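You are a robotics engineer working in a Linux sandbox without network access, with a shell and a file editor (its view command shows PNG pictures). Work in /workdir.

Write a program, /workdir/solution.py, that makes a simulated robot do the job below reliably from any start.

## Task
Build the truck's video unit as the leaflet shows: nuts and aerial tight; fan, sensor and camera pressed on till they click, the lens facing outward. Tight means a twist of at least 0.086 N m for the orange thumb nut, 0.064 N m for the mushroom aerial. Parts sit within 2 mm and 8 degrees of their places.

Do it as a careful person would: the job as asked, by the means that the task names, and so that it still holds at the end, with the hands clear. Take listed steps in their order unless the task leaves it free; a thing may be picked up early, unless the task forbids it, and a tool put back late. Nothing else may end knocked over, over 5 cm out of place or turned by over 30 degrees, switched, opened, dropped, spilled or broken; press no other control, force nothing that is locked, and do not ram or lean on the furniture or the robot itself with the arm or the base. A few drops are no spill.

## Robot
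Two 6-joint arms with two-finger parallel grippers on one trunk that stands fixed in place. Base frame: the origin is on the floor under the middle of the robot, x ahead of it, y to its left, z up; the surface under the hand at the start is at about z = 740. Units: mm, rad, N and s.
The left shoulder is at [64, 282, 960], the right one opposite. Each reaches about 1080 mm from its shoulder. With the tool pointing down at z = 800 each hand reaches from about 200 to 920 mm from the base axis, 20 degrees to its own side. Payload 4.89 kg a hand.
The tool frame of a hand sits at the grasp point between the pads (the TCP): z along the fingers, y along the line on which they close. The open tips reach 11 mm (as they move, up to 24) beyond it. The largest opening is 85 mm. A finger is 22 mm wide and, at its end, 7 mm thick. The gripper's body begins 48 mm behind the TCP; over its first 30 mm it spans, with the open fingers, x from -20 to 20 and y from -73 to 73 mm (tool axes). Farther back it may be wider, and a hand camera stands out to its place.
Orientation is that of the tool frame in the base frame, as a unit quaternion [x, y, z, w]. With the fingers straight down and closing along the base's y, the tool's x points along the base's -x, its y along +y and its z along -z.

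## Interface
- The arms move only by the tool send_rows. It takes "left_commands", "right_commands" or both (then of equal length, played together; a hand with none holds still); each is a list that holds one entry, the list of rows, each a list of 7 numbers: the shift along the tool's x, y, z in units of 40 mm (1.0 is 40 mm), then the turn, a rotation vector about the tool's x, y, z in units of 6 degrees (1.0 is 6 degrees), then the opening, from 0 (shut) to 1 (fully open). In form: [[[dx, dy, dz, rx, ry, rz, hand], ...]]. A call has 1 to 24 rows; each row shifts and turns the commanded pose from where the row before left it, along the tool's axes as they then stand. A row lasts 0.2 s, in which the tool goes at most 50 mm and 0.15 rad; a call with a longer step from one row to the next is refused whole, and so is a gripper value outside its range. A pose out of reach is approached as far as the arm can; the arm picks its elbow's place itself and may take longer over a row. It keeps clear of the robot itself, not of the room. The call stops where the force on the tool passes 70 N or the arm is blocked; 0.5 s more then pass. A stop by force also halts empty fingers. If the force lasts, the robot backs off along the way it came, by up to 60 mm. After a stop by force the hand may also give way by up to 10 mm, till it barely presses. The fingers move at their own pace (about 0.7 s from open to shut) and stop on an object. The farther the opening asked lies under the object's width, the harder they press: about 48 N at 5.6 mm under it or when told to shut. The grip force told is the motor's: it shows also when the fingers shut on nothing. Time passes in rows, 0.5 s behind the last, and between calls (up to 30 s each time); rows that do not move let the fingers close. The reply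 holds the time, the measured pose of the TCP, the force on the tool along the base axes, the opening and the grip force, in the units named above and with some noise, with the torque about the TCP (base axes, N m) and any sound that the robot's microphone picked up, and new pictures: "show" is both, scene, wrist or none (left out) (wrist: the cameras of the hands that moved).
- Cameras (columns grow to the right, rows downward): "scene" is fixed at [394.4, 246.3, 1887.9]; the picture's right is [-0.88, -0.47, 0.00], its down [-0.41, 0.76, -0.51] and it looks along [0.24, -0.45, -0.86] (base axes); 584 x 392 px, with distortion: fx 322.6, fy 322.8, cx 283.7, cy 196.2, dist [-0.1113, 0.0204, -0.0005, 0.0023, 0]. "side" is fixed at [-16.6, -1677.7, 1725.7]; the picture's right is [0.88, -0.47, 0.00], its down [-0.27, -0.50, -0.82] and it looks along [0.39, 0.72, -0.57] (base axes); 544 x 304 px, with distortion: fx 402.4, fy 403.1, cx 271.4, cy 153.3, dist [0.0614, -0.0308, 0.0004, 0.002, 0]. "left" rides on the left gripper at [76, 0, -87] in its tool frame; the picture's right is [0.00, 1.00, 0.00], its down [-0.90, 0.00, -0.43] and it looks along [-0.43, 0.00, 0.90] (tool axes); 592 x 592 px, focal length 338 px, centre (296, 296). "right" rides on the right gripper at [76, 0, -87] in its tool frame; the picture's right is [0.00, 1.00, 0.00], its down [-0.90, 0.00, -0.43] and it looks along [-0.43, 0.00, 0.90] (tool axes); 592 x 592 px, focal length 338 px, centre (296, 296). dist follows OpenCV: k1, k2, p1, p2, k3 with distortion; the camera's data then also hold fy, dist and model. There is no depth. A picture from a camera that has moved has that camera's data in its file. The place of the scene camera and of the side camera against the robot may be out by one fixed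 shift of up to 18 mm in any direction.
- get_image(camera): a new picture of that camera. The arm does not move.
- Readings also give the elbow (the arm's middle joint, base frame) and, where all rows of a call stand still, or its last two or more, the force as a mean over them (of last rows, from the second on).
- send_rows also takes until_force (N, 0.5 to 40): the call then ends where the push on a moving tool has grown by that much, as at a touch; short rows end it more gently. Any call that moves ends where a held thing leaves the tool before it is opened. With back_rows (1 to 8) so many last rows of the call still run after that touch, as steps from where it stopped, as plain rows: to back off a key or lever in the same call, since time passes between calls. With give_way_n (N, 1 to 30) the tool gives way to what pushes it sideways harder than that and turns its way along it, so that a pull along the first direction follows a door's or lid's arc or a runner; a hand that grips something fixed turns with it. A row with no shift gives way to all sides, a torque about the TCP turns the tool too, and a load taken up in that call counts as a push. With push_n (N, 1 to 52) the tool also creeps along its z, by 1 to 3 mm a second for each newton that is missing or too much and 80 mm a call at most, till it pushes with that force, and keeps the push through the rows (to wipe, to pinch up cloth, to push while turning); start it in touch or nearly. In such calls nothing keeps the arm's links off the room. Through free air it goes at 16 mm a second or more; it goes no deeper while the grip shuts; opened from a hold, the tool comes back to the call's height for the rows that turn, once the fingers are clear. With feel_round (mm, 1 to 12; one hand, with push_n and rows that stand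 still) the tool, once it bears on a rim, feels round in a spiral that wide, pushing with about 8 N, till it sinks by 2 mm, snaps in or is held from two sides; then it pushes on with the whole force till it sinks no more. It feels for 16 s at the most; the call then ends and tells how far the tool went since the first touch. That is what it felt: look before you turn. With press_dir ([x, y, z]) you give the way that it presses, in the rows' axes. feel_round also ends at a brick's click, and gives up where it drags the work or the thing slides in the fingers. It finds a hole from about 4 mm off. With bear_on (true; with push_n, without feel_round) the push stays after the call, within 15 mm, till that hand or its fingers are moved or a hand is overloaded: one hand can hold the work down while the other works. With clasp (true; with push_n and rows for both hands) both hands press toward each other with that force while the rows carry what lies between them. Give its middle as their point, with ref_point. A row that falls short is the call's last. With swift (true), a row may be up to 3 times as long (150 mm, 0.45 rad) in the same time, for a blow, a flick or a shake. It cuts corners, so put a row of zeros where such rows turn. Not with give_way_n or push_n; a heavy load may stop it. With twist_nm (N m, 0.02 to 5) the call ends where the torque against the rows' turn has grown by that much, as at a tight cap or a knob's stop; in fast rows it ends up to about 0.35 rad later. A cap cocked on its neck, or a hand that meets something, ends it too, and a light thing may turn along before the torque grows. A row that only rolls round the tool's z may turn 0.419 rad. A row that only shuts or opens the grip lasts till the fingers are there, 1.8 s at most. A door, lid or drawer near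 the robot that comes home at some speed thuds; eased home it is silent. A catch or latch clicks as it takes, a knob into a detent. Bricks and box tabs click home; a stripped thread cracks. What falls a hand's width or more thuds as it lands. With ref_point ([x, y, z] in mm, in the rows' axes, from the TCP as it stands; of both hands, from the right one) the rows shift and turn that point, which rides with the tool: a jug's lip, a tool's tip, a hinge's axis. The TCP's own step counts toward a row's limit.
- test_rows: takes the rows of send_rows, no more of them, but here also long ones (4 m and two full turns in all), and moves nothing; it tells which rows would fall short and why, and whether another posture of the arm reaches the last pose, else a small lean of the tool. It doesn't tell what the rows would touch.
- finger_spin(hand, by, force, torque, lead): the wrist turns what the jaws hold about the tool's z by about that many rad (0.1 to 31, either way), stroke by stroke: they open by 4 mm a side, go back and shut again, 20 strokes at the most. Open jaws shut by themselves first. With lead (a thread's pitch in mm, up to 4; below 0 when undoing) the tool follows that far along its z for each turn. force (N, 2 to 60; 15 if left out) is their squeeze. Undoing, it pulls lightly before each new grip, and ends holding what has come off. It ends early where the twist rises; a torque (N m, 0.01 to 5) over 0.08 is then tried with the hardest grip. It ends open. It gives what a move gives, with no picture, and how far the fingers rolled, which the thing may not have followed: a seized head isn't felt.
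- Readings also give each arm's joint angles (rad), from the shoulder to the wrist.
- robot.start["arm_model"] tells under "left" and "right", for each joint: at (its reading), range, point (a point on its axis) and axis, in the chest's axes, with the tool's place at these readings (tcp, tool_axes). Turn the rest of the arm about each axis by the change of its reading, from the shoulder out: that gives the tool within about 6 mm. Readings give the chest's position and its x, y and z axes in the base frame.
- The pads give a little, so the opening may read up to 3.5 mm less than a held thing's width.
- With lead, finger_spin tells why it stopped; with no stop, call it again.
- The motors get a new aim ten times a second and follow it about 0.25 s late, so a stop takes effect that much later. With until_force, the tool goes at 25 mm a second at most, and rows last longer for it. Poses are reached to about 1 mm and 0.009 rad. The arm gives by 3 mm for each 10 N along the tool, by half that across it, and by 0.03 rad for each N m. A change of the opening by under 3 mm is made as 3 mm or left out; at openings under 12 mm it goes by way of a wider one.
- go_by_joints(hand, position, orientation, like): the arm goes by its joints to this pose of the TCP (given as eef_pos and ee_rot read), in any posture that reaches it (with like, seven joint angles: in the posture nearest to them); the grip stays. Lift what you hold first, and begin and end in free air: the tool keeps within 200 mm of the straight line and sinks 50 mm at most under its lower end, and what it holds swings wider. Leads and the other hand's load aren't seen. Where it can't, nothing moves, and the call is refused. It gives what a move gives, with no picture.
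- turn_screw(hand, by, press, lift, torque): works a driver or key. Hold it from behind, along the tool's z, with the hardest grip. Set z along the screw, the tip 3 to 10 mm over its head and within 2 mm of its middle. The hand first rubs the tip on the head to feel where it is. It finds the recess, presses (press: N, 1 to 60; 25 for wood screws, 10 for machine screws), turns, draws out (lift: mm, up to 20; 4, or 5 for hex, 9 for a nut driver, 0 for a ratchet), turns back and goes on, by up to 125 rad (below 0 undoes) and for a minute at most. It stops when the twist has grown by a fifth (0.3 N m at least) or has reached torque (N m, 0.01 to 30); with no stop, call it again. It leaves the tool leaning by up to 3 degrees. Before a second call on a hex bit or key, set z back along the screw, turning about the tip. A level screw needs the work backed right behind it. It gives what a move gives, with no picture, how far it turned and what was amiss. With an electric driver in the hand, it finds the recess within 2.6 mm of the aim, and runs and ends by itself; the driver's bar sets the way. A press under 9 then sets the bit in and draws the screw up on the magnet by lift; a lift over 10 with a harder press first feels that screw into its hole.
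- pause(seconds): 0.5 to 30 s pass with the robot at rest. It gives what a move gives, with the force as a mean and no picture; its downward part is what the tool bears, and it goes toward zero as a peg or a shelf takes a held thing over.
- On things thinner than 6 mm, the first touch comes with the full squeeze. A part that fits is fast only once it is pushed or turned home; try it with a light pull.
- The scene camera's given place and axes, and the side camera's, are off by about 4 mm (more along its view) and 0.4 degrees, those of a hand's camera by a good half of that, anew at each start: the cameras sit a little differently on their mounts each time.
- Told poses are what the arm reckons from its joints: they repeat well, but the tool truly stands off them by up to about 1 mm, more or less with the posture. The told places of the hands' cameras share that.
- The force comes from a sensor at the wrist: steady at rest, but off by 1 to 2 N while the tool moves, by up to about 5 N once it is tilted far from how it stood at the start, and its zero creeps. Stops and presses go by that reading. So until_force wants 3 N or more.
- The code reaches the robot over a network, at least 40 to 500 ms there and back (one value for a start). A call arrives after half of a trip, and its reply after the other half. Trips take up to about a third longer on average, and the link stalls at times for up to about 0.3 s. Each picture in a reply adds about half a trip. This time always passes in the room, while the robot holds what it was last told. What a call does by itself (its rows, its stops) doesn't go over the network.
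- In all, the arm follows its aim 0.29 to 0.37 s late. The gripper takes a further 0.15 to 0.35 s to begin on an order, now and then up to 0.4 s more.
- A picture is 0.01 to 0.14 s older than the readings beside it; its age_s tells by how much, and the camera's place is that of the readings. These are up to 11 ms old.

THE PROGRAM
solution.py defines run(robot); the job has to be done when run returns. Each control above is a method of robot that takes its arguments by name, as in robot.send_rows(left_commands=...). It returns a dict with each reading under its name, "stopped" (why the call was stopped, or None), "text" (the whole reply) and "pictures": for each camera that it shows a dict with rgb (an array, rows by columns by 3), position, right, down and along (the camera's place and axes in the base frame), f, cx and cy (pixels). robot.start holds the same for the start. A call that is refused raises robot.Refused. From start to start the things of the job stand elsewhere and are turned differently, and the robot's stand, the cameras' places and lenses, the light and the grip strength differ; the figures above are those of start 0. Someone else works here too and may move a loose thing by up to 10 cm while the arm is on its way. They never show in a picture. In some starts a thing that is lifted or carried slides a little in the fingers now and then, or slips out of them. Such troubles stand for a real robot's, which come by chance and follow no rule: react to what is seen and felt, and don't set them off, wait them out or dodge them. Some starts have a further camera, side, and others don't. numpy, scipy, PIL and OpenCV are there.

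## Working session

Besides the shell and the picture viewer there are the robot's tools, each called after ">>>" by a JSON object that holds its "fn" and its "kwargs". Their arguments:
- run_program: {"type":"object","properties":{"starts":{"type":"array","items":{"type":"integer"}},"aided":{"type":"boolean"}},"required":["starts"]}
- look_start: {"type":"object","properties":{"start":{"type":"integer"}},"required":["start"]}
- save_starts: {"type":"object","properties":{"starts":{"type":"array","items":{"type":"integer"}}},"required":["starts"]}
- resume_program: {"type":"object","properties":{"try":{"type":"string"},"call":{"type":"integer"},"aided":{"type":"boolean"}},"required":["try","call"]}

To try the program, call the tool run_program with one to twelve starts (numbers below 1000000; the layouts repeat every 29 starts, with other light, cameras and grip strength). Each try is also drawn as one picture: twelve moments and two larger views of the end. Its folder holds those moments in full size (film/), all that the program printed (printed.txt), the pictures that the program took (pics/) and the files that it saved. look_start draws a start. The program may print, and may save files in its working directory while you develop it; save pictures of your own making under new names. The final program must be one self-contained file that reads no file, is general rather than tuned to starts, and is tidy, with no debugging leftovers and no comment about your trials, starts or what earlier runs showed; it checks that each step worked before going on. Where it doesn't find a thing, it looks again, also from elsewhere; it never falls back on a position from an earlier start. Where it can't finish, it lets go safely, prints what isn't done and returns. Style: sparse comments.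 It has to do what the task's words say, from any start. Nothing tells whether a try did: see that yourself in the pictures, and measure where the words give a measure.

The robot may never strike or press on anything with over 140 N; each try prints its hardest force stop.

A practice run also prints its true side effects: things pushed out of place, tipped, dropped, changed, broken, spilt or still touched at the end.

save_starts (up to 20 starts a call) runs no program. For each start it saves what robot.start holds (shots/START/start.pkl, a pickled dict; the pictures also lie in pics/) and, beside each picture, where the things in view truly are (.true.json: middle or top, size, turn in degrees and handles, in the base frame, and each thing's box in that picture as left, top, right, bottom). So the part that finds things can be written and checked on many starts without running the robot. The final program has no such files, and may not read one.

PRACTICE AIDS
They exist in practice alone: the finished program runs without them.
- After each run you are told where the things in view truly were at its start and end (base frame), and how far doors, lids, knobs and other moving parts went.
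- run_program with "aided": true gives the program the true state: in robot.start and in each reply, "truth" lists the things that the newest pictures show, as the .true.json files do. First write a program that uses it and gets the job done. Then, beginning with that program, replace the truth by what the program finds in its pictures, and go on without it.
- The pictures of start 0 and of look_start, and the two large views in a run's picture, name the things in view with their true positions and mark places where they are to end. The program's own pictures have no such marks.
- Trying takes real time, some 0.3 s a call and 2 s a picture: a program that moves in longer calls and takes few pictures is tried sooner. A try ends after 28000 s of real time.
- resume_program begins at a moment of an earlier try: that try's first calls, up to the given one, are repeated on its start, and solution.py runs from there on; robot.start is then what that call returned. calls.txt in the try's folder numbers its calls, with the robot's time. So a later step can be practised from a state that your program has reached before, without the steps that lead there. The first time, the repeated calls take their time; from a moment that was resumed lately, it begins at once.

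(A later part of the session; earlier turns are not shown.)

```bash
cd /workdir && sed -n 366,406p p1_vision.py; cat p2_arm.py
```

```text
    rows, hidden = [], view.hidden
    for part in [r.within(pose) for r in sorted(riders, key=Part.highest, reverse=True)] + [Part(kind, pose)]:
        for piece, spots, normals in outline(SHAPES[part.kind], part.pose, view, hidden):
            if riders and piece.colour in ('hole', 'gold'):
                continue
            offset, weight = edges(view, piece.colour, spots, normals, span)
            rate = view.rate(spots, normals)
            if part.kind == 'plate':
                weight *= rate[:, 2] > -.1  # where its side shows, the edge is double
            rows.append((spots, rate, offset, weight, np.full(len(spots), piece.colour not in ('hole', 'crease', 'gold'))))
        if riders:
            hidden = hidden | view.cover(part.hulls(), 2)
    return [np.concatenate(c) for c in zip(*rows)]


def fit(kind, pose, views, shift=(8, 8, 4), turn=(25, 25, 25), axes=np.eye(3), spans=(6, 4, 3, 2, 2), riders=()):
    """Draws a shape onto its edges in the views; shift (mm) and turn (degrees) say how freely along the given axes."""
    frame = np.kron(np.eye(2), axes)
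    prior = np.zeros((7, 7))
    prior[:6, :6] = frame @ np.diag(1 / np.r_[shift, np.radians(turn)] ** 2) @ frame.T
    prior[6, 6] = 1 / .15 ** 2
    part, total = Part(kind, pose), np.zeros(7)
    for span in spans:
        found = [m for m in (matches(kind, part.pose, v, span, riders) for v in views) if m]
        if not found:
            return Part(kind, pose)
        spots, rate, offset, weight, solid = (np.concatenate(c) for c in zip(*found))
        J = np.c_[rate, np.cross(spots - part.middle, rate), solid]
        offset, step = offset - solid * total[6], np.zeros(7)
        for scale in (.7 * span, .4 * span, .25 * span):
            w = weight / (1 + ((offset - J @ step) / scale) ** 2) ** 2
            step = np.linalg.solve((J.T * w) @ J + prior, (J.T * w) @ offset - prior @ total)
        total += step
        part.pose = part.pose.turned(rot(step[3:6]), part.middle).shifted(step[:3])
        part.score = (weight * np.exp(-.5 * ((offset - J @ step) / .6) ** 2)).sum() / (len(weight) + 8)
    return part


# ---------------------------------------------------------------- finding the parts

# the colour that gives a part away, and that patch's least and greatest area (mm2)


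# ---------------------------------------------------------------- the arms

PITCH = .5


class Trouble(Exception):
    """A step went wrong in a way that a fresh look may mend."""


class Arm:
    def __init__(self, robot, side):
        self.robot, self.side, self.sign, self.eye = robot, side, 1 if side == 'left' else -1, Eye()
        model = robot.start['arm_model'][side]
        chest = Pose(np.transpose(robot.start['chest axes']), robot.start['chest position'])
        self.used = np.any(model['axis'], axis=1)
        self.zero, self.limits = np.array(model['at'])[self.used], np.array(model['range'])[self.used]
        self.pivots, self.axes = chest(model['point'])[self.used], (model['axis'] @ chest.R.T)[self.used]
        self.tool_at_zero = chest * Pose(nearest_rotation(np.transpose(model['tool_axes'])), model['tcp'])
        self.spin = np.sign(self.axes[5] @ self.tool_at_zero.R[:, 2])
        self.snaps = self.holds = 0
        self.read(robot.start)
        self.aim, self.grip = self.pose, min(self.opening, 85)

    def read(self, reply):
        def value(name):
            return np.array(reply[f'{self.side}_{name}'], float)

        self.pose = Pose(Rotation.from_quat(value('ee_rot')).as_matrix(), value('eef_pos'))
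        self.opening, self.force, self.joints = float(value('opening')), value('contact_force'), value('joint angles')[self.used]
        self.snaps += any(line.startswith('heard') and 'snap' in line for line in reply['text'].splitlines())
        return reply

    def forward(self, joints):
        link, pivots, axes = Pose(np.eye(3), np.zeros(3)), [], []
        for pivot, axis, turn in zip(self.pivots, self.axes, joints - self.zero):
            pivots.append(link(pivot))
            axes.append(link.R @ axis)
            R = rot(unit(axis) * turn)
            link = link * Pose(R, pivot - R @ pivot)
        return link * self.tool_at_zero, np.array(pivots), np.array(axes)

    def solve(self, pose):
        """Joint angles for the pose in the present posture, with some room to the limits and the table, or None."""
        joints = self.zero.copy()
        joints[5] += self.spin * np.radians(heading(self.tool_at_zero.R.T @ pose.R[:, 0]))
        stretched = 0
        for _ in range(25):
            tool, pivots, axes = self.forward(joints)
            error = np.r_[pose.t - tool.t, 300 * rotvec(pose.R @ tool.R.T)]
            if np.linalg.norm(error) < .5:
                joints[5] = (joints[5] + np.pi) % (2 * np.pi) - np.pi
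                room = np.minimum(joints - self.limits[:, 0], self.limits[:, 1] - joints)
                return joints if room.min() > .12 and room[5] > .25 and pivots[:, 2].min() > TABLE_Z + 100 else None
            J = np.vstack([np.cross(axes, tool.t - pivots).T, 300 * axes.T])
            step = np.linalg.solve(J.T @ J + 20 * np.eye(6), J.T @ error)
            joints += step * min(1, .5 / abs(step).max())
            stretched += joints[2] < .1
            joints[2] = max(joints[2], .1)
            if stretched > 2:
                return None

    def within_reach(self, pose):
        """The pose, drawn toward the shoulder as far as needed."""
        inward = unit((self.pivots[0] - pose.t) * [1, 1, 0])
        return next((p for p in (pose.shifted(inward * d) for d in range(0, 200, 8)) if self.solve(p) is not None), pose)

    def rows(self, target, pace):
        start = self.aim
        tilt = rotvec(swing(start.R[:, 2], target.R[:, 2]))
        roll = np.radians(heading(start.R.T @ rot(-tilt) @ target.R[:, 0]))
        if abs(roll) > .1 and (goal := self.solve(target)) is not None:
            roll += 2 * np.pi * np.round((self.spin * (goal[5] - self.joints[5]) - roll) / (2 * np.pi))
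        way = target.t - start.t
        count = int(np.ceil(max(np.linalg.norm(way) / pace, (np.linalg.norm(tilt) + abs(roll)) / .145, 1)))
        turns = [rot(tilt * s) @ start.R @ rot(EZ * roll * s) for s in np.linspace(0, 1, count + 1)]
        return [np.r_[a.T @ way / count / 40, rotvec(a.T @ b) / np.radians(6), self.grip / 85].tolist() for a, b in zip(turns, turns[1:])]

    def send(self, rows, **options):
        """Plays the rows and tells why they were stopped, if they were."""
        stopped = self.read(self.robot.send_rows(**{f'{self.side}_commands': [rows]}, **options))['stopped']
        if stopped:
            self.aim = self.pose
        if self.holds and (self.opening < self.holds - 4.5 or 'left the tool' in str(stopped)):
            self.holds, self.aim = 0, self.pose
            raise Trouble('the part slipped out of the fingers')
        return stopped

    def move(self, target, opening=None, pace=45, until=None):
        """Goes straight to the target; with until (N) it may end at a touch, and tells whether it did."""
        self.grip = self.grip if opening is None else min(opening, 85)
        for _ in range(2):
            rows = self.rows(target, pace)
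            for i in range(0, len(rows), 24):
                if stopped := self.send(rows[i:i + 24], **({'until_force': until} if until else {})):
                    if until:
                        return True
                    raise Trouble(f'the {self.side} arm was stopped: {stopped}')
            self.aim = target
            short = np.linalg.norm(self.pose.t - target.t) + 100 * np.linalg.norm(rotvec(self.pose.R @ target.R.T))
            if until or short < 5:
                return False
            if np.linalg.norm(self.force) > 12:
                break
            self.aim = self.pose
        raise Trouble(f'the {self.side} arm fell short')

    def lower(self, depth, until, pace=3):
        return self.move(self.aim.shifted(-EZ * depth), pace=pace, until=until)

    def rise(self, height):
        self.move(self.aim.shifted(EZ * height), pace=20)

    def settle(self, target, point=np.zeros(3), within=.5):
        """Goes to the target and trims until that point of the tool is in its place."""
        self.move(target)
        for _ in range(5):
            miss = target(point) - self.pose(point)
            if np.hypot(*miss[:2]) < within and abs(miss[2]) < 1.2:
                break
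            self.send(self.rows(self.aim.shifted(.6 * miss), 45))
            self.aim = self.aim.shifted(.6 * miss)

    def push(self, force, rows=6, roll=0, **options):
        """Presses straight down, rolling by that much (rad) in each row."""
        row = [0, 0, 0, 0, 0, roll / np.radians(6), self.grip / 85]
        stopped = self.send([row] * rows, push_n=force, press_dir=(self.pose.R.T @ -EZ).tolist(), **options)
        if not stopped:
            self.aim = self.pose.shifted(-EZ * .46 * np.clip(self.force[2], 0, force))  # the aim stays where the arm's give left it
        return stopped

    def jaws(self, opening):
        self.grip, self.holds = min(opening, 85), 0
        self.send([[0.] * 6 + [self.grip / 85]])

    def twirl(self, by, torque):
        reply = self.read(self.robot.finger_spin(hand=self.side, by=by, force=30, torque=torque, lead=PITCH))
        self.aim, self.grip = self.pose, self.opening
        return reply

    def upward_force(self):
        self.read(self.robot.pause(seconds=.5))
        return self.force[2]

    def look(self):
        self.read(self.robot.pause(seconds=.5))
        return View(self.robot.get_image(camera=self.side)['pictures'][self.side], self.eye, self.pose, self.opening)


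# ---------------------------------------------------------------- room for the hand

def hand_points(shut, opened):
    """Points on the hand's outside while it closes from one opening to the other: FINGERS on the fingers, then the rest."""
    w, far, t, elbow = shut / 2 + .5, opened / 2, tip_z(shut), 62 + .13 * opened
    finger = np.vstack([box(np.linspace(-11, 11, 7), np.linspace(w, far + 7, 4), [t]),
                        box((-11, 11), (w, far + 7), t - np.arange(4, 33, 4)), box((-8, 0, 8), [far + 12.5], t - np.arange(6, 33, 5))])
    link = [box((-17, 0, 17), [y], [z]) for y, z in np.linspace((far + 30, t - 40), (elbow, -57), 4)]
    rest = np.vstack([box((-15, 0, 15), far + np.array([2, 15]), [t - 40]), box((-19, 19), np.linspace(7, elbow - 8, 4), (-48, -62)),
                      box((-56, -42, 56, 70, 84), (7, 20), [-80]), box((-56, 94), (7, 20), (-92, -104, -116))] + link)
    mirror = [1, -1, 1]
    return np.vstack([finger, finger * mirror, rest, rest * mirror, ring(38, -80, n=12), ring(50, -170, n=8), ring(90, -250, n=8)])


FINGERS = 2 * (28 + 32 + 18)


def widened(heights, radius):
    return cv2.dilate(heights, cv2.getStructuringElement(cv2.MORPH_ELLIPSE, (2 * radius + 1,) * 2))


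def read_grid(grid, origin, points):
    """The values at these points of a grid that spans a square metre."""
    cell = np.clip(np.round((points[..., :2] - origin) * len(grid) / 1000), 0, len(grid) - 1).astype(int)
    return grid[cell[..., 1], cell[..., 0]]


def past_leaflet(points, mount):
    """How far the points reach into the space where the leaflet may lean, behind the board."""
    up = points[..., 2] - TABLE_Z
    return np.maximum((points[..., 0] - mount.t[0] - 160 - .45 * up) * (up > 35), 0).max(-1)


class Clutter:
    """How high unknown things may stand round the work, carved down by the pictures, on a 4 mm grid."""

    def __init__(self, centre):
        self.origin, self.heights = centre[:2] - 500, np.full((250, 250), 100, np.float32)

    def carve(self, view, board, known):
        wood, green, covered = view.mask('wood'), view.rgb[..., 1], view.cover(known, 4)
        lit = green > .6 * np.median(green[wood] if wood.any() else green)
        other = np.uint8(~(wood | view.mask('white') & lit) & (covered == 0))
        unseen = cv2.morphologyEx(other, cv2.MORPH_OPEN, np.ones((5, 5), np.uint8)) | view.hidden
        taken = np.zeros(self.heights.shape, np.uint8)
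        for h in [board] + known:
            cv2.fillConvexPoly(taken, cv2.convexHull(np.int32((h[:, :2] - self.origin) * 2)), 1, shift=3)
        for up in range(0, 100, 8):
            rows, columns = np.nonzero(self.heights > up)
            pixels = view.project(np.c_[self.origin + 4 * np.c_[columns, rows], np.full(len(rows), TABLE_Z + 3 + up)])
            empty = view.sees(pixels, unseen) & (view.sees(pixels, covered) | (taken[rows, columns] > 0))
            self.heights[rows[empty], columns[empty]] = up

    def lift(self, points):
        """How far the points must rise to clear it."""
        return max((TABLE_Z + read_grid(widened(self.heights, 2), self.origin, points) - points[:, 2]).max(), 0)


class Room:
    """Heights of the known things on a millimetre grid, with the clutter round them."""

    def __init__(self, mount, hulls, clutter):
        self.mount, self.origin, self.table = mount, clutter.origin, mount.t[2] - PLATE[2] - BOARD[2]
        heights = np.full((1000, 1000), self.table, np.float32)
        for h in sorted(hulls, key=lambda h: h[:, 2].max()):
            cv2.fillConvexPoly(heights, cv2.convexHull(np.int32((h[:, :2] - self.origin) * 8)), float(h[:, 2].max()), shift=3)
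        self.heights = {reach: widened(heights, reach) for reach in (1, 2, 4, 9)}
        self.clutter = [widened(cv2.medianBlur(clutter.heights, 3), reach) for reach in (1, 4)]

    def over(self, points, reach):
        """How high the points are over the known things within that reach of them."""
        return points[..., 2] - read_grid(self.heights[reach], self.origin, points)

    def gap(self, hand, reach=1):
        return min(self.over(hand[:FINGERS], reach).min(), self.over(hand[FINGERS:], 9).min() - 2)

    def risk(self, points):
        """How far the points stray into what no picture has shown empty, or toward the leaflet."""
        up = points[..., 2] - self.table
        inside, beside = (up < read_grid(grid, self.origin, points) for grid in self.clutter)
        doubt = (inside + .4 * beside * (up > 25)) * np.interp(up, (40, 50), (1, .4))
        return 3 * np.sqrt(doubt.sum(-1)) + past_leaflet(points, self.mount) / 4


# ---------------------------------------------------------------- grasps

# width between the pads, the closing axes, the points that the pads should cover, how low on the part the tips may go
# (None for a grip that only serves to move the part), and how unwelcome the grip is
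Grip = namedtuple('Grip', 'width axes contact floor cost', defaults=[0])
Grasp = namedtuple('Grasp', 'pose grip axis cost risk')
AROUND = ring(1, 0, n=36)
SPARE = 7  # how much wider than a part the jaws open
OVER_CLUTTER = 90  # from how high the hand comes in along its fingers where unknown things stand near


def side_grip(width, low, high, floor):
    return Grip(width, AROUND, box([0], [0], np.linspace(low, high, 6)), floor, 0 if floor else 6)


def end_grip(length):
    return Grip(length, [EZ, -EZ], ring(3.5, length / 2, n=6), None, 6)


def block_grips(width, high):
    return [Grip(width, [EY, -EY], box((-6, 6), [0], (6, high)), 4), Grip(width, [EX, -EX], box([0], (-6, 6), (6, high)), 4)]


GRIPS = {
    'grommet': [side_grip(11.5, 3, 9, 1.3), end_grip(10)],
    'standoff': [side_grip(10, 5, 13, 2.5), end_grip(14)],
    'nut': [side_grip(16, 5, 19, 12.5), end_grip(20)],
    'aerial': [side_grip(22, 52, 63, 49), side_grip(8, 22, 32, None)],
    'fan': [side_grip(32, 4, 10, 1.5), side_grip(32, 1, 7, None)],
    'sensor': [side_grip(24, 3.5, 8, 1.3)],
    'camera': [Grip(24, [EY, -EY], box((-6, 6), [0], (12, 24)), 6), Grip(29.5, [EX, -EX], box([-4.75], (-4, 4), (14, 22)), None, 6)],
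    'green board': block_grips(18, 11),
    'purple board': block_grips(24, 11),
}


def crosswise_grips(part):
    """Grips across a part just as it lies, for where the fitting ones have no room."""
    if part.kind in BOARDS:
        return [Grip(52, [a, -a], np.outer(along + np.array([-3, 0, 3]), b) + EZ, None, 12)
                for a, b in ((EX, EY), (EY, EX)) for along in (-16, 0, 16)]
    if part.kind not in SPACERS + ('nut', 'camera'):
        return []
    middle, grips = EZ * HEIGHT[part.kind] / 2, []
    for axis in AROUND @ part.pose.R:
        along = (np.vstack(part.hulls()) - part.middle) @ part.pose.R @ axis
        grips.append(Grip(np.ptp(along), [axis], middle + axis * (along.max() + along.min()) / 2 + ring(3, 0, n=6) @ part.pose.R, None, 14))
    return grips


def tool_axes(closing, pointing):
    pointing = unit(pointing - closing * (closing @ pointing))
    return np.c_[np.cross(closing, pointing), closing, pointing]


def way_up(tool):
    """The way back along the fingers, per millimetre of height."""
    return tool.R[:, 2] / tool.R[2, 2]


def hand_frames(part, grip):
    """Yields the closing axes and the hand's rotations for that grip, and whether the hand is to stand square on the part."""
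    square = angle(part.axis, EZ) < 50 and grip.floor
    overturned = part.kind in BOARDS and part.axis[2] < -.5
    for axis in grip.axes:
        closing = part.pose.R @ axis
        if abs(closing[2]) <= .62:
            if square:
                yield axis, tool_axes(closing, -part.axis), square
            for lean in (0, 8, -8, 16, -16, 28, -28, 38, -38) + (50, -50) * int(overturned):
                yield axis, about(closing, lean) @ tool_axes(closing, -EZ), square


def awkwardness(part, R, aside):
    """What speaks against taking the part with the hand turned so and set aside by so much."""
    askew = angle(R[:, 2], -part.axis)
    cost = .12 * angle(R[:, 2], -EZ) + .015 * angle(R[:, 0], -EX) + .5 * abs(aside)
    if part.kind in BOARDS or part.kind == 'camera':
        cost += 6 * (R[:, 0] @ part.pose.R[:, 1] > .7)  # the wrist would be at its stop over the mount
    if angle(part.axis, EZ) < 50:
        cost += 7 * (askew > 1 or aside != 0)
    elif part.kind not in ROUND:
        lens_down = part.kind == 'camera' and askew > 100 and R[:, 2] @ part.pose.R[:, 0] < -.1
        cost += .5 * max(askew - 55, 0) + 20 * lens_down
    elif part.kind not in SPACERS:
        cost += 6 * (R[:, 0] @ part.axis < 0)
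    return cost


def plan_grasp(arm, part, room, shun):
    """The best way for this arm to take the part, or None; shun holds the grasps that have failed."""
    best, bound = None, np.inf
    for grip in GRIPS[part.kind] + crosswise_grips(part):
        contact = part.pose(grip.contact)
        points, tip = hand_points(grip.width, grip.width + SPARE), tip_z(grip.width)
        for aside, (axis, R, square) in product((0, 5, -5, 8, -8, 11, -11), hand_frames(part, grip)):
            cost = grip.cost + awkwardness(part, R, aside)
            if cost >= bound:
                continue
            depth = (contact @ R[:, 2]).max() - contact.mean(0) @ R[:, 2] + min(.45 * grip.width + 2, 7)
            pose = Pose(R, contact.mean(0) + R @ [aside, 0, depth - tip])
            if square or grip.floor and part.kind in BOARDS:
                too_low = max(grip.floor - part.pose.inv()(pose(points[:28]))[:, 2].min(), 0)
                pose = pose.shifted(R[:, 2] * too_low / min(R[:, 2] @ part.axis, -.3))
            for _ in range(2):
                pose = pose.shifted(way_up(pose) * max(1.1 - room.gap(pose(points)), 0))
            local, hand = pose.inv()(contact), pose(points)
            cover = np.clip(np.minimum(tip - local[:, 2], 11.5 - abs(local[:, 0])) / 2.5, 0, 1).mean()
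            cover = min(cover * (2.2 if part.kind == 'nut' and angle(part.axis, EZ) < 50 else 1), 1)
            if cover < .3 or min(room.gap(hand + way_up(pose) * up) for up in (0, 10, 22, 45)) < .5:
                continue
            risk = room.risk(hand)
            cost += 25 * (1 - cover) - .6 * min(room.gap(hand, 4), 0) + (1 + len(shun)) * (1.6 * risk - .5 * min(room.gap(hand, 2), 0))
            for failed in filter(None, shun):
                alike = np.linalg.norm(pose.t - failed.pose.t) < 3 and angle(R[:, 2], failed.pose.R[:, 2]) < 5
                cost += (R[:, 1] @ failed.pose.R[:, 1]) ** 4 * (4 + 10 * alike)
            ups = (0, OVER_CLUTTER if risk > .5 else 25)
            if cost < bound and all(arm.solve(pose.shifted(way_up(pose) * up)) is not None for up in ups):
                best, bound = Grasp(pose, grip, axis, cost, risk), cost
    return best
```

```bash
cd /workdir && sed -n 1,330p p3_job.py
```

```text
# ---------------------------------------------------------------- the job

# where a part goes on the mount, and the heights of its underside: when home, when it first bears, surely on its pins, and on top of them
Step = namedtuple('Step', 'kind x y seat bears inside entry')
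STEPS = ([Step('grommet', x, y, 0, 0, h - 3, h) for x, y, h in PINS[:4]] + [Step('green board', 0, 0, 10, 10, 30, 40)]
         + [Step('standoff', x, y, 12, 12, h - 3, h) for x, y, h in PINS[:4]] + [Step('purple board', 0, 0, 26, 26, 30, 40)]
         + [Step('nut', x, y, 28, 31, 36, 40) for x, y, _ in PINS[:2]]
         + [Step('fan', 0, 0, 38.5, 40.3, 43, 46), Step('camera', -58, 0, 0, 1.3, 5, 8), Step('sensor', 58, -17, 0, 2, 5, 7.5),
            Step('aerial', *JACK, 4, 7, 11, 12)])
TIGHT = {'nut': .086, 'aerial': .064}
TIGHT_MARGIN = {'nut': 1.75, 'aerial': 1.5}
CLICKS = ('fan', 'camera', 'sensor')
TRIES = 9  # for each step
SLANT = 40  # the hand's lean when it takes a lying part that is to be stood up
SLANT_TIP = {'grommet': -1, 'standoff': 0, 'nut': 8, 'aerial': 51}  # where along that part the finger tips go
SPIN_TIP = {'nut': 43, 'aerial': 58}  # the finger tips' height over the plate when they turn a part


class Job:
    def __init__(self, robot):
        self.robot = robot
        self.arms = {side: Arm(robot, side) for side in ('left', 'right')}
        self.arm = self.mount = self.board = self.clutter = self.held = self.grasp = self.lost_at = self.cramped_at = self.way_out = None
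        self.steps, self.plate_z, self.loose, self.placed, self.failed, self.doubted = list(STEPS), {}, [], [], [], []
        self.done = self.searches = self.retries = 0
        self.chance = np.random.default_rng(0)

    # ---- moving about

    def park(self, arm):
        arm.move(Pose(arm.aim.R, np.r_[arm.aim.t[:2], max(arm.aim.t[2], 900)]))
        arm.move(Pose(DOWN, [430, 430 * arm.sign, 1050]))

    def use(self, side):
        arm = self.arms[side]
        if arm is not self.arm:
            self.park(self.arms['left' if side == 'right' else 'right'])
            self.arm = arm
            if side in self.plate_z:
                self.mount.t[2] = self.plate_z[side]
        return arm

    def aloft(self, tool):
        """The pose, raised until hand and load pass over the whole unit."""
        points = np.vstack([hand_points(0, 85)] + (self.held.hulls() if self.held else []))
        ceiling = self.mount.t[2] + max([56] + [p.highest() + 9 for p in self.placed])
        return tool.shifted(EZ * max(ceiling - tool(points)[:, 2].min(), 0))

    def travel(self, target, opening=None):
        """Up, across, and to a halt at or above the target."""
        arm, start, end = self.arm, self.aloft(self.arm.aim), self.aloft(target)
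        hand = np.vstack([hand_points(w, w) for w in np.linspace(arm.grip, opening or arm.grip, 3)])
        lift = max(self.clutter.lift(start(hand) * (1 - s) + end(hand) * s) for s in np.linspace(0, 1, 16))
        if start.t[2] + lift > arm.aim.t[2] + 3:
            arm.move(start.shifted(EZ * lift), pace=25)
        arm.move(end.shifted(EZ * lift), opening)

    def back_out(self):
        pose, self.way_out = self.way_out, None
        if pose:
            self.arm.move(pose, pace=20)

    def look_from(self, tool):
        self.travel(self.arm.within_reach(self.aloft(tool)), None if self.held else 85)
        return self.arm.look()

    def facing(self, tool, point, slope):
        """The pose, aloft and shifted so that the camera sees the point at that slope to the fingers' direction."""
        tool = self.aloft(tool)
        sight = tool.R @ [-slope, 0, 1]
        return tool.shifted(point - tool(LENS) - sight * (point[2] - tool(LENS)[2]) / sight[2])

    def whim(self):
        """A little chance in the choices, so that a failed one isn't simply repeated."""
        return 2 * self.retries * self.chance.random()

    # ---- what is known of the place

    def mounted(self):
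        return [self.mount(h) for h in FITTINGS + [h for p in self.placed for h in p.hulls()]]

    def things(self, without=None):
        fixed = [self.board(h) for h in FIXTURE] + [self.mount(slab(*PLATE[:2], 4, -5, 0))] + self.mounted()
        return fixed + [h for p in self.loose if p is not without for h in p.hulls()]

    def room(self, without=None):
        return Room(self.mount, self.things(without), self.clutter)

    def on_plate(self, spot, margin=0):
        return (abs(self.mount.inv()(spot)[:2]) < PLATE[:2] / 2 + margin).all()

    def on_board(self, spot):
        return (abs(self.board.inv()(spot)[:2]) < BOARD[:2] / 2).all()

    def in_bounds(self, spot):
        x, y, _ = spot - self.mount.t
        return -320 < x < 250 and abs(y) < 400

    def credible(self, part, views):
        """Among the leaflet's prints and the other things round the board, only what two views agree on counts."""
        x, y, _ = part.middle - self.mount.t
        return (x < 170 and abs(y) < 290) or sum(colour_match(part.kind, part.pose, [v]) > .3 for v in views) > 1

    def kinds_left(self):
        return [kind for kind in CLUES if any(step.kind == kind for step in self.steps[len(self.placed):])]

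    def note(self, parts, views):
        self.board, noted = fit_board(self.mount, views), []
        for part in [p for p in parts if self.credible(p, views)]:
            near = best_views(views, part.middle) or views
            level = self.mount.t[2] - PLATE[2] * (not self.on_plate(part.middle)) - BOARD[2] * (not self.on_board(part.middle))
            part = lay_flat(part, near, level)
            if part.kind in BOARDS:
                square_up(part, near)
            noted.append(part)
        kept = [p for p in self.loose if p.kind in self.kinds_left()
                and not any(p.overlaps(q) or p.kind == q.kind and np.linalg.norm(p.middle - q.middle) < 20 for q in noted)]
        noted = [p for p in noted if not any(p.overlaps(q) and borne_out(q, views) > .85 * p.score for q in kept)]
        self.loose = noted + kept
        board, *known = self.things()
        for view in views:
            self.clutter.carve(view, board, known)
        return noted

    # ---- looking

    def locate_mount(self):
        arm = self.use('right')
        for x, y in ((620, -20), (520, 60), (720, 60), (620, -200), (600, 200)):
            arm.move(arm.within_reach(Pose(DOWN, [x, y, 1060])), 85)
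            self.mount = find_mount(arm.look())
            if self.mount:
                self.clutter = Clutter(self.mount.t)
                return
        raise Trouble('the mount was not found')

    def get_bearings(self, side):
        arm = self.use(side)
        views = []
        for R in (about(EZ, -75), about(EY, -22), np.eye(3), about(EX, -22 * arm.sign), about(EZ, 75)):
            R = R @ DOWN
            views.append(self.look_from(Pose(R, self.mount.t - R @ (LENS + 190 * unit(np.array([-.26, 0, .97]))))))
        learn_wood(arm.eye, self.mount, views)
        self.mount = calibrate(arm.eye, self.mount, views)
        self.plate_z[side] = self.mount.t[2]
        self.survey([(-60, 60 * arm.sign), (-60, 200 * arm.sign), (70, 200 * arm.sign), (70, 60 * arm.sign)], views[2:3])

    def survey(self, places, views=(), yaw=0, sought=None):
        """Looks down from these places round the mount and notes the loose parts."""
        views = list(views) + [self.look_from(Pose(about(EZ, yaw) @ DOWN, self.mount.t + [x, y, 140])) for x, y in places]
        self.note(find_parts(views, self.in_bounds, self.mounted(), self.kinds_left(), sought), views)

    def close_views(self, spot):
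        """Two views of a spot, from a side where the arm reaches and nothing stands in the way."""
        arm, options = self.arm, []
        over = np.r_[spot[:2], self.mount.t[2] + 95 + 25 * self.on_plate(spot, 20)]
        for rank, yaw in enumerate(np.array([0, 45, -45, 90, -90, 135]) * arm.sign):
            R = about(EZ, -yaw) @ DOWN
            poses = [Pose(R, over - R @ [x, y, 0]) for x, y in ((68, 0), (0, 30 * arm.sign))]
            back = max(past_leaflet(p(hand_points(85, 85)), self.mount) for p in poses)
            poses = [p.shifted(-EX * back) for p in poses]
            screened = self.clutter.lift(np.vstack([np.linspace(spot, p(LENS), 21)[3:] for p in poses]))
            options.append((rank + back / 12 + screened / 8 + 20 * any(arm.solve(p) is None for p in poses) + 2 * self.whim(), rank, poses))
        return [self.look_from(p) for p in min(options)[2]]

    def inspect(self, spot, kind):
        """Looks closely at a spot; returns the parts of that kind that are seen."""
        views = self.close_views(spot)
        found = find_parts(views, lambda s: self.in_bounds(s) and apart(s, spot) < 130, self.mounted(), self.kinds_left(), kind)
        for part in [p for p in self.loose if apart(p.middle, spot) < 45]:
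            self.loose.remove(part)
            again = fit_best(part.kind, [part.pose], views)
            if again.score > .28 and not any(again.overlaps(p) for p in found):
                found.append(again)
        if self.on_plate(spot, 0 if any(p.kind == kind for p in found) else 30):
            found = distinct(found + self.fallen_on_mount(views, kind, [p for p in found + self.loose if p.kind != kind]))
        return [p for p in self.note(found, views) if p.kind == kind]

    def fallen_on_mount(self, views, kind, others):
        alike = [p.within(self.mount) for p in self.placed if CLUES[p.kind][0] == CLUES[kind][0]]
        known = [self.mount(FITTINGS[-1])] + [h for p in alike + others for h in p.hulls()]
        found = find_parts(views, lambda s: self.on_plate(s, 30), known, [kind], kind, self.mount.t[2] + np.array([0, 12, 26, 38]))
        return [p for p in found if p.score > .25 and all(apart(p.middle, self.mount([x, y, 0])) > 4 for x, y in STUDS)]

    def missing(self, kind):
        return sum(p.kind == kind for p in self.loose + self.placed) < sum(step.kind == kind for step in STEPS)

    def search(self, kind):
        """Looks where a part was last lost, or else over all the work, from new places each time."""
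        if self.lost_at is not None:
            spot, self.lost_at = self.lost_at, None
            x, y, _ = spot - self.mount.t
            self.survey([(min(x + dx, 130), y + dy) for dx, dy in ((-10, -45), (70, 45))], sought=kind)
            if self.on_plate(spot, 70) and self.missing(kind):
                self.inspect(self.mount.t, kind)
            return
        self.searches += 1
        shift, yaw = [(0, 0), (-45, 30), (25, -30), (-100, 0)][self.searches // 2 % 4]
        arm = self.use(self.arm.side if self.searches % 2 else 'left' if self.arm.side == 'right' else 'right')
        places = ((-70, 20), (-70, 170), (-70, 300), (60, 300), (60, 170), (60, 20))
        self.survey([(x + shift, y * arm.sign) for x, y in places], yaw=yaw, sought=kind)
        if self.missing(kind):
            self.inspect(self.mount([40 * (-1) ** self.searches, 0, 0]), kind)

    def locate(self, kind):
        """A loose part of that kind, just seen from close by."""
        def bother(part):
            far_side = (part.middle[1] > 0) != (self.arm.side == 'left')
            doubt = 10 * max(.35 - part.score, 0) + (not part.flat) + max(part.middle[0] - self.mount.t[0] - 150, 0) / 5
            return far_side + doubt + 3 * len(self.shunned(part)) + 2 * (angle(part.axis, EZ) > 20)

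        for attempt in range(8):
            known = [p for p in self.loose if p.kind == kind]
            doubtful = attempt < 2 and all(len(self.shunned(p)) > 2 for p in known)
            if not known or doubtful or self.lost_at is not None:
                self.search(kind)
                continue
            part = min(known, key=bother)
            if seen := self.look_again(part):
                return seen
            self.lost_at = part.middle
            self.retries += 1
        raise Trouble(f'no {kind} was found')

    def look_again(self, part):
        """The part as it shows from close by, to the arm that is to take it, or None if it is gone."""
        if abs(part.middle[1]) > 60 and apart(part.middle, self.arm.pivots[0]) > 780:
            self.use('left' if part.middle[1] > 0 else 'right')
        elif len(self.shunned(part)) == 2 and abs(part.middle[1]) < 150:
            self.use('left' if self.arm.side == 'right' else 'right')
        seen = [p for p in self.inspect(part.middle, part.kind) if apart(p.middle, part.middle) < 35]
        return min(seen, key=lambda p: apart(p.middle, part.middle), default=None)

    def shunned(self, part):
        return [grasp for spot, grasp in self.failed if np.linalg.norm(spot - part.middle) < 12]

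    def check_hold(self, view):
        """Measures how the part sits in the hand, and takes it out of the view."""
        tool = view.tool
        held = self.held.within(tool)
        sink = 3 if held.kind in BOARDS else .3
        turns = (0, -8, 8) if held.kind in DISCS else ()

        def trial(slid, turned, freedom, merit):
            start = held.pose.turned(about(tool.R[:, 1], turned), held.pose(self.grasp.grip.contact.mean(0))).shifted(tool.R[:, 0] * slid)
            part = fit(held.kind, start, [view], (3, .7, sink), (.01, freedom, 1), tool.R, (7, 5, 3, 2, 2))
            return part.score * merit, part

        _, best = max([trial(0, 0, .01, 1)] + [trial(slid, 0, .01, .85) for slid in (-3.5, 3.5)]
                      + [trial(0, turned, 5, .85) for turned in turns], key=lambda t: t[0])
        if best.score > .12:
            self.held = best.within(tool.inv())
        view.hidden = view.hidden | view.cover(self.held.within(tool).hulls(), 6)

    def check_mount(self, view, added=()):
        """Measures where the mount stands now; tells whether the view showed it well."""
        seen = max((fit('plate', self.mount, [view], (4, 4, .05), (.01, .01, 3), spans=spans, riders=[*self.placed, *added])
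                    for spans in ((5, 3, 2, 2), (12, 8, 5, 3, 2, 2), (24, 16, 10, 6, 3, 2))), key=lambda p: p.score)
        if seen.score > .13:
            self.mount = seen.pose
        return seen.score > .13

    def find_mount_again(self):
        arm = self.arm
        arm.move(self.aloft(arm.aim))
        arm.move(arm.within_reach(Pose(DOWN, self.mount.t + [20, 0, 230])))
        view = arm.look()
        seen = find_mount(view)
        if seen:
            turn = (heading(seen.R[:, 0]) - heading(self.mount.R[:, 0]) + 90) % 180 - 90
            self.mount = Pose(about(EZ, turn) @ self.mount.R, np.r_[seen.t[:2], self.mount.t[2]])
        if not self.check_mount(view):
            raise Trouble('the mount is not where it was')

    # ---- taking and setting down

    def take(self, part):
        arm, room = self.arm, self.room()
        grasp = plan_grasp(arm, part, self.room(without=part), self.shunned(part))
        self.failed.append((part.middle, grasp))
        if grasp is None:
            self.cramped_at = part.middle
            raise Trouble(f'there is no way to take the {part.kind}')
        hand = grasp.pose(hand_points(grasp.grip.width, grasp.grip.width + SPARE))
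        drop = 5 + max(-room.gap(hand, 4), part.highest() - hand[:, 2].min())
        ready, high = (grasp.pose.shifted(way_up(grasp.pose) * up) for up in (drop, max(drop, OVER_CLUTTER)))
        self.travel(high if grasp.risk > .5 else ready, grasp.grip.width + SPARE)
        if grasp.risk > .5:
            self.way_out = high
            if arm.move(ready, pace=5, until=5):
                raise Trouble(f'the hand met something near the {part.kind}')
        arm.settle(ready, EZ * 24, within=.7)
        self.close_on(part, grasp, grasp.pose.t - ready.t)
        self.failed.pop()
        self.back_out()

    def close_on(self, part, grasp, way):
        arm = self.arm
        if arm.move(arm.aim.shifted(way), pace=3, until=4):
            if arm.pose.t[2] > grasp.pose.t[2] + 2.5:
                raise Trouble(f'the fingers met something over the {part.kind}')
            arm.rise(.8)
        arm.jaws(0)
        least = grasp.grip.width if grasp.grip.floor else min(g.width for g in GRIPS[part.kind]) - 1
        if not least - 3.5 < arm.opening < grasp.grip.width + 1.5:
            raise Trouble(f'the fingers did not get the {part.kind}')
        # the pads square up a part that they meet crosswise
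        across = min(((g.width, a) for g in [grasp.grip] + GRIPS[part.kind] for a in g.axes),
                     key=lambda fit: abs(fit[0] - arm.opening) + angle(fit[1], grasp.axis) / 15)[1]
        pose = arm.pose.inv() * part.pose
        middle, closing = pose(grasp.grip.contact.mean(0)), pose.R @ across
        self.held = Part(part.kind, pose.turned(swing(closing, EY * np.sign(closing[1])), middle).shifted(-EY * middle[1]))
        self.grasp, arm.holds, self.lost_at = grasp, min(arm.opening, least), None
        self.loose.remove(part)

    def let_go(self):
        self.arm.jaws(self.grasp.grip.width + SPARE)
        self.held = None

    def level_attitude(self, lean):
        """The held part's rotation with its axis as nearly that far from upright as the hand can bring it."""
        axis = self.held.axis
        askew = angle(axis, -EZ)
        across = EY if abs(axis[1]) < .2 else unit(np.cross(axis, EZ))
        lean = np.clip(lean, askew - (60 if self.held.kind in BOARDS and askew > 115 else 52), askew + 55)
        up = min((about(across, a) @ axis for a in (lean, -lean)), key=lambda u: u[2] - .1 * u[0])
        return swing(DOWN @ up, EZ) @ DOWN @ self.held.pose.R
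```

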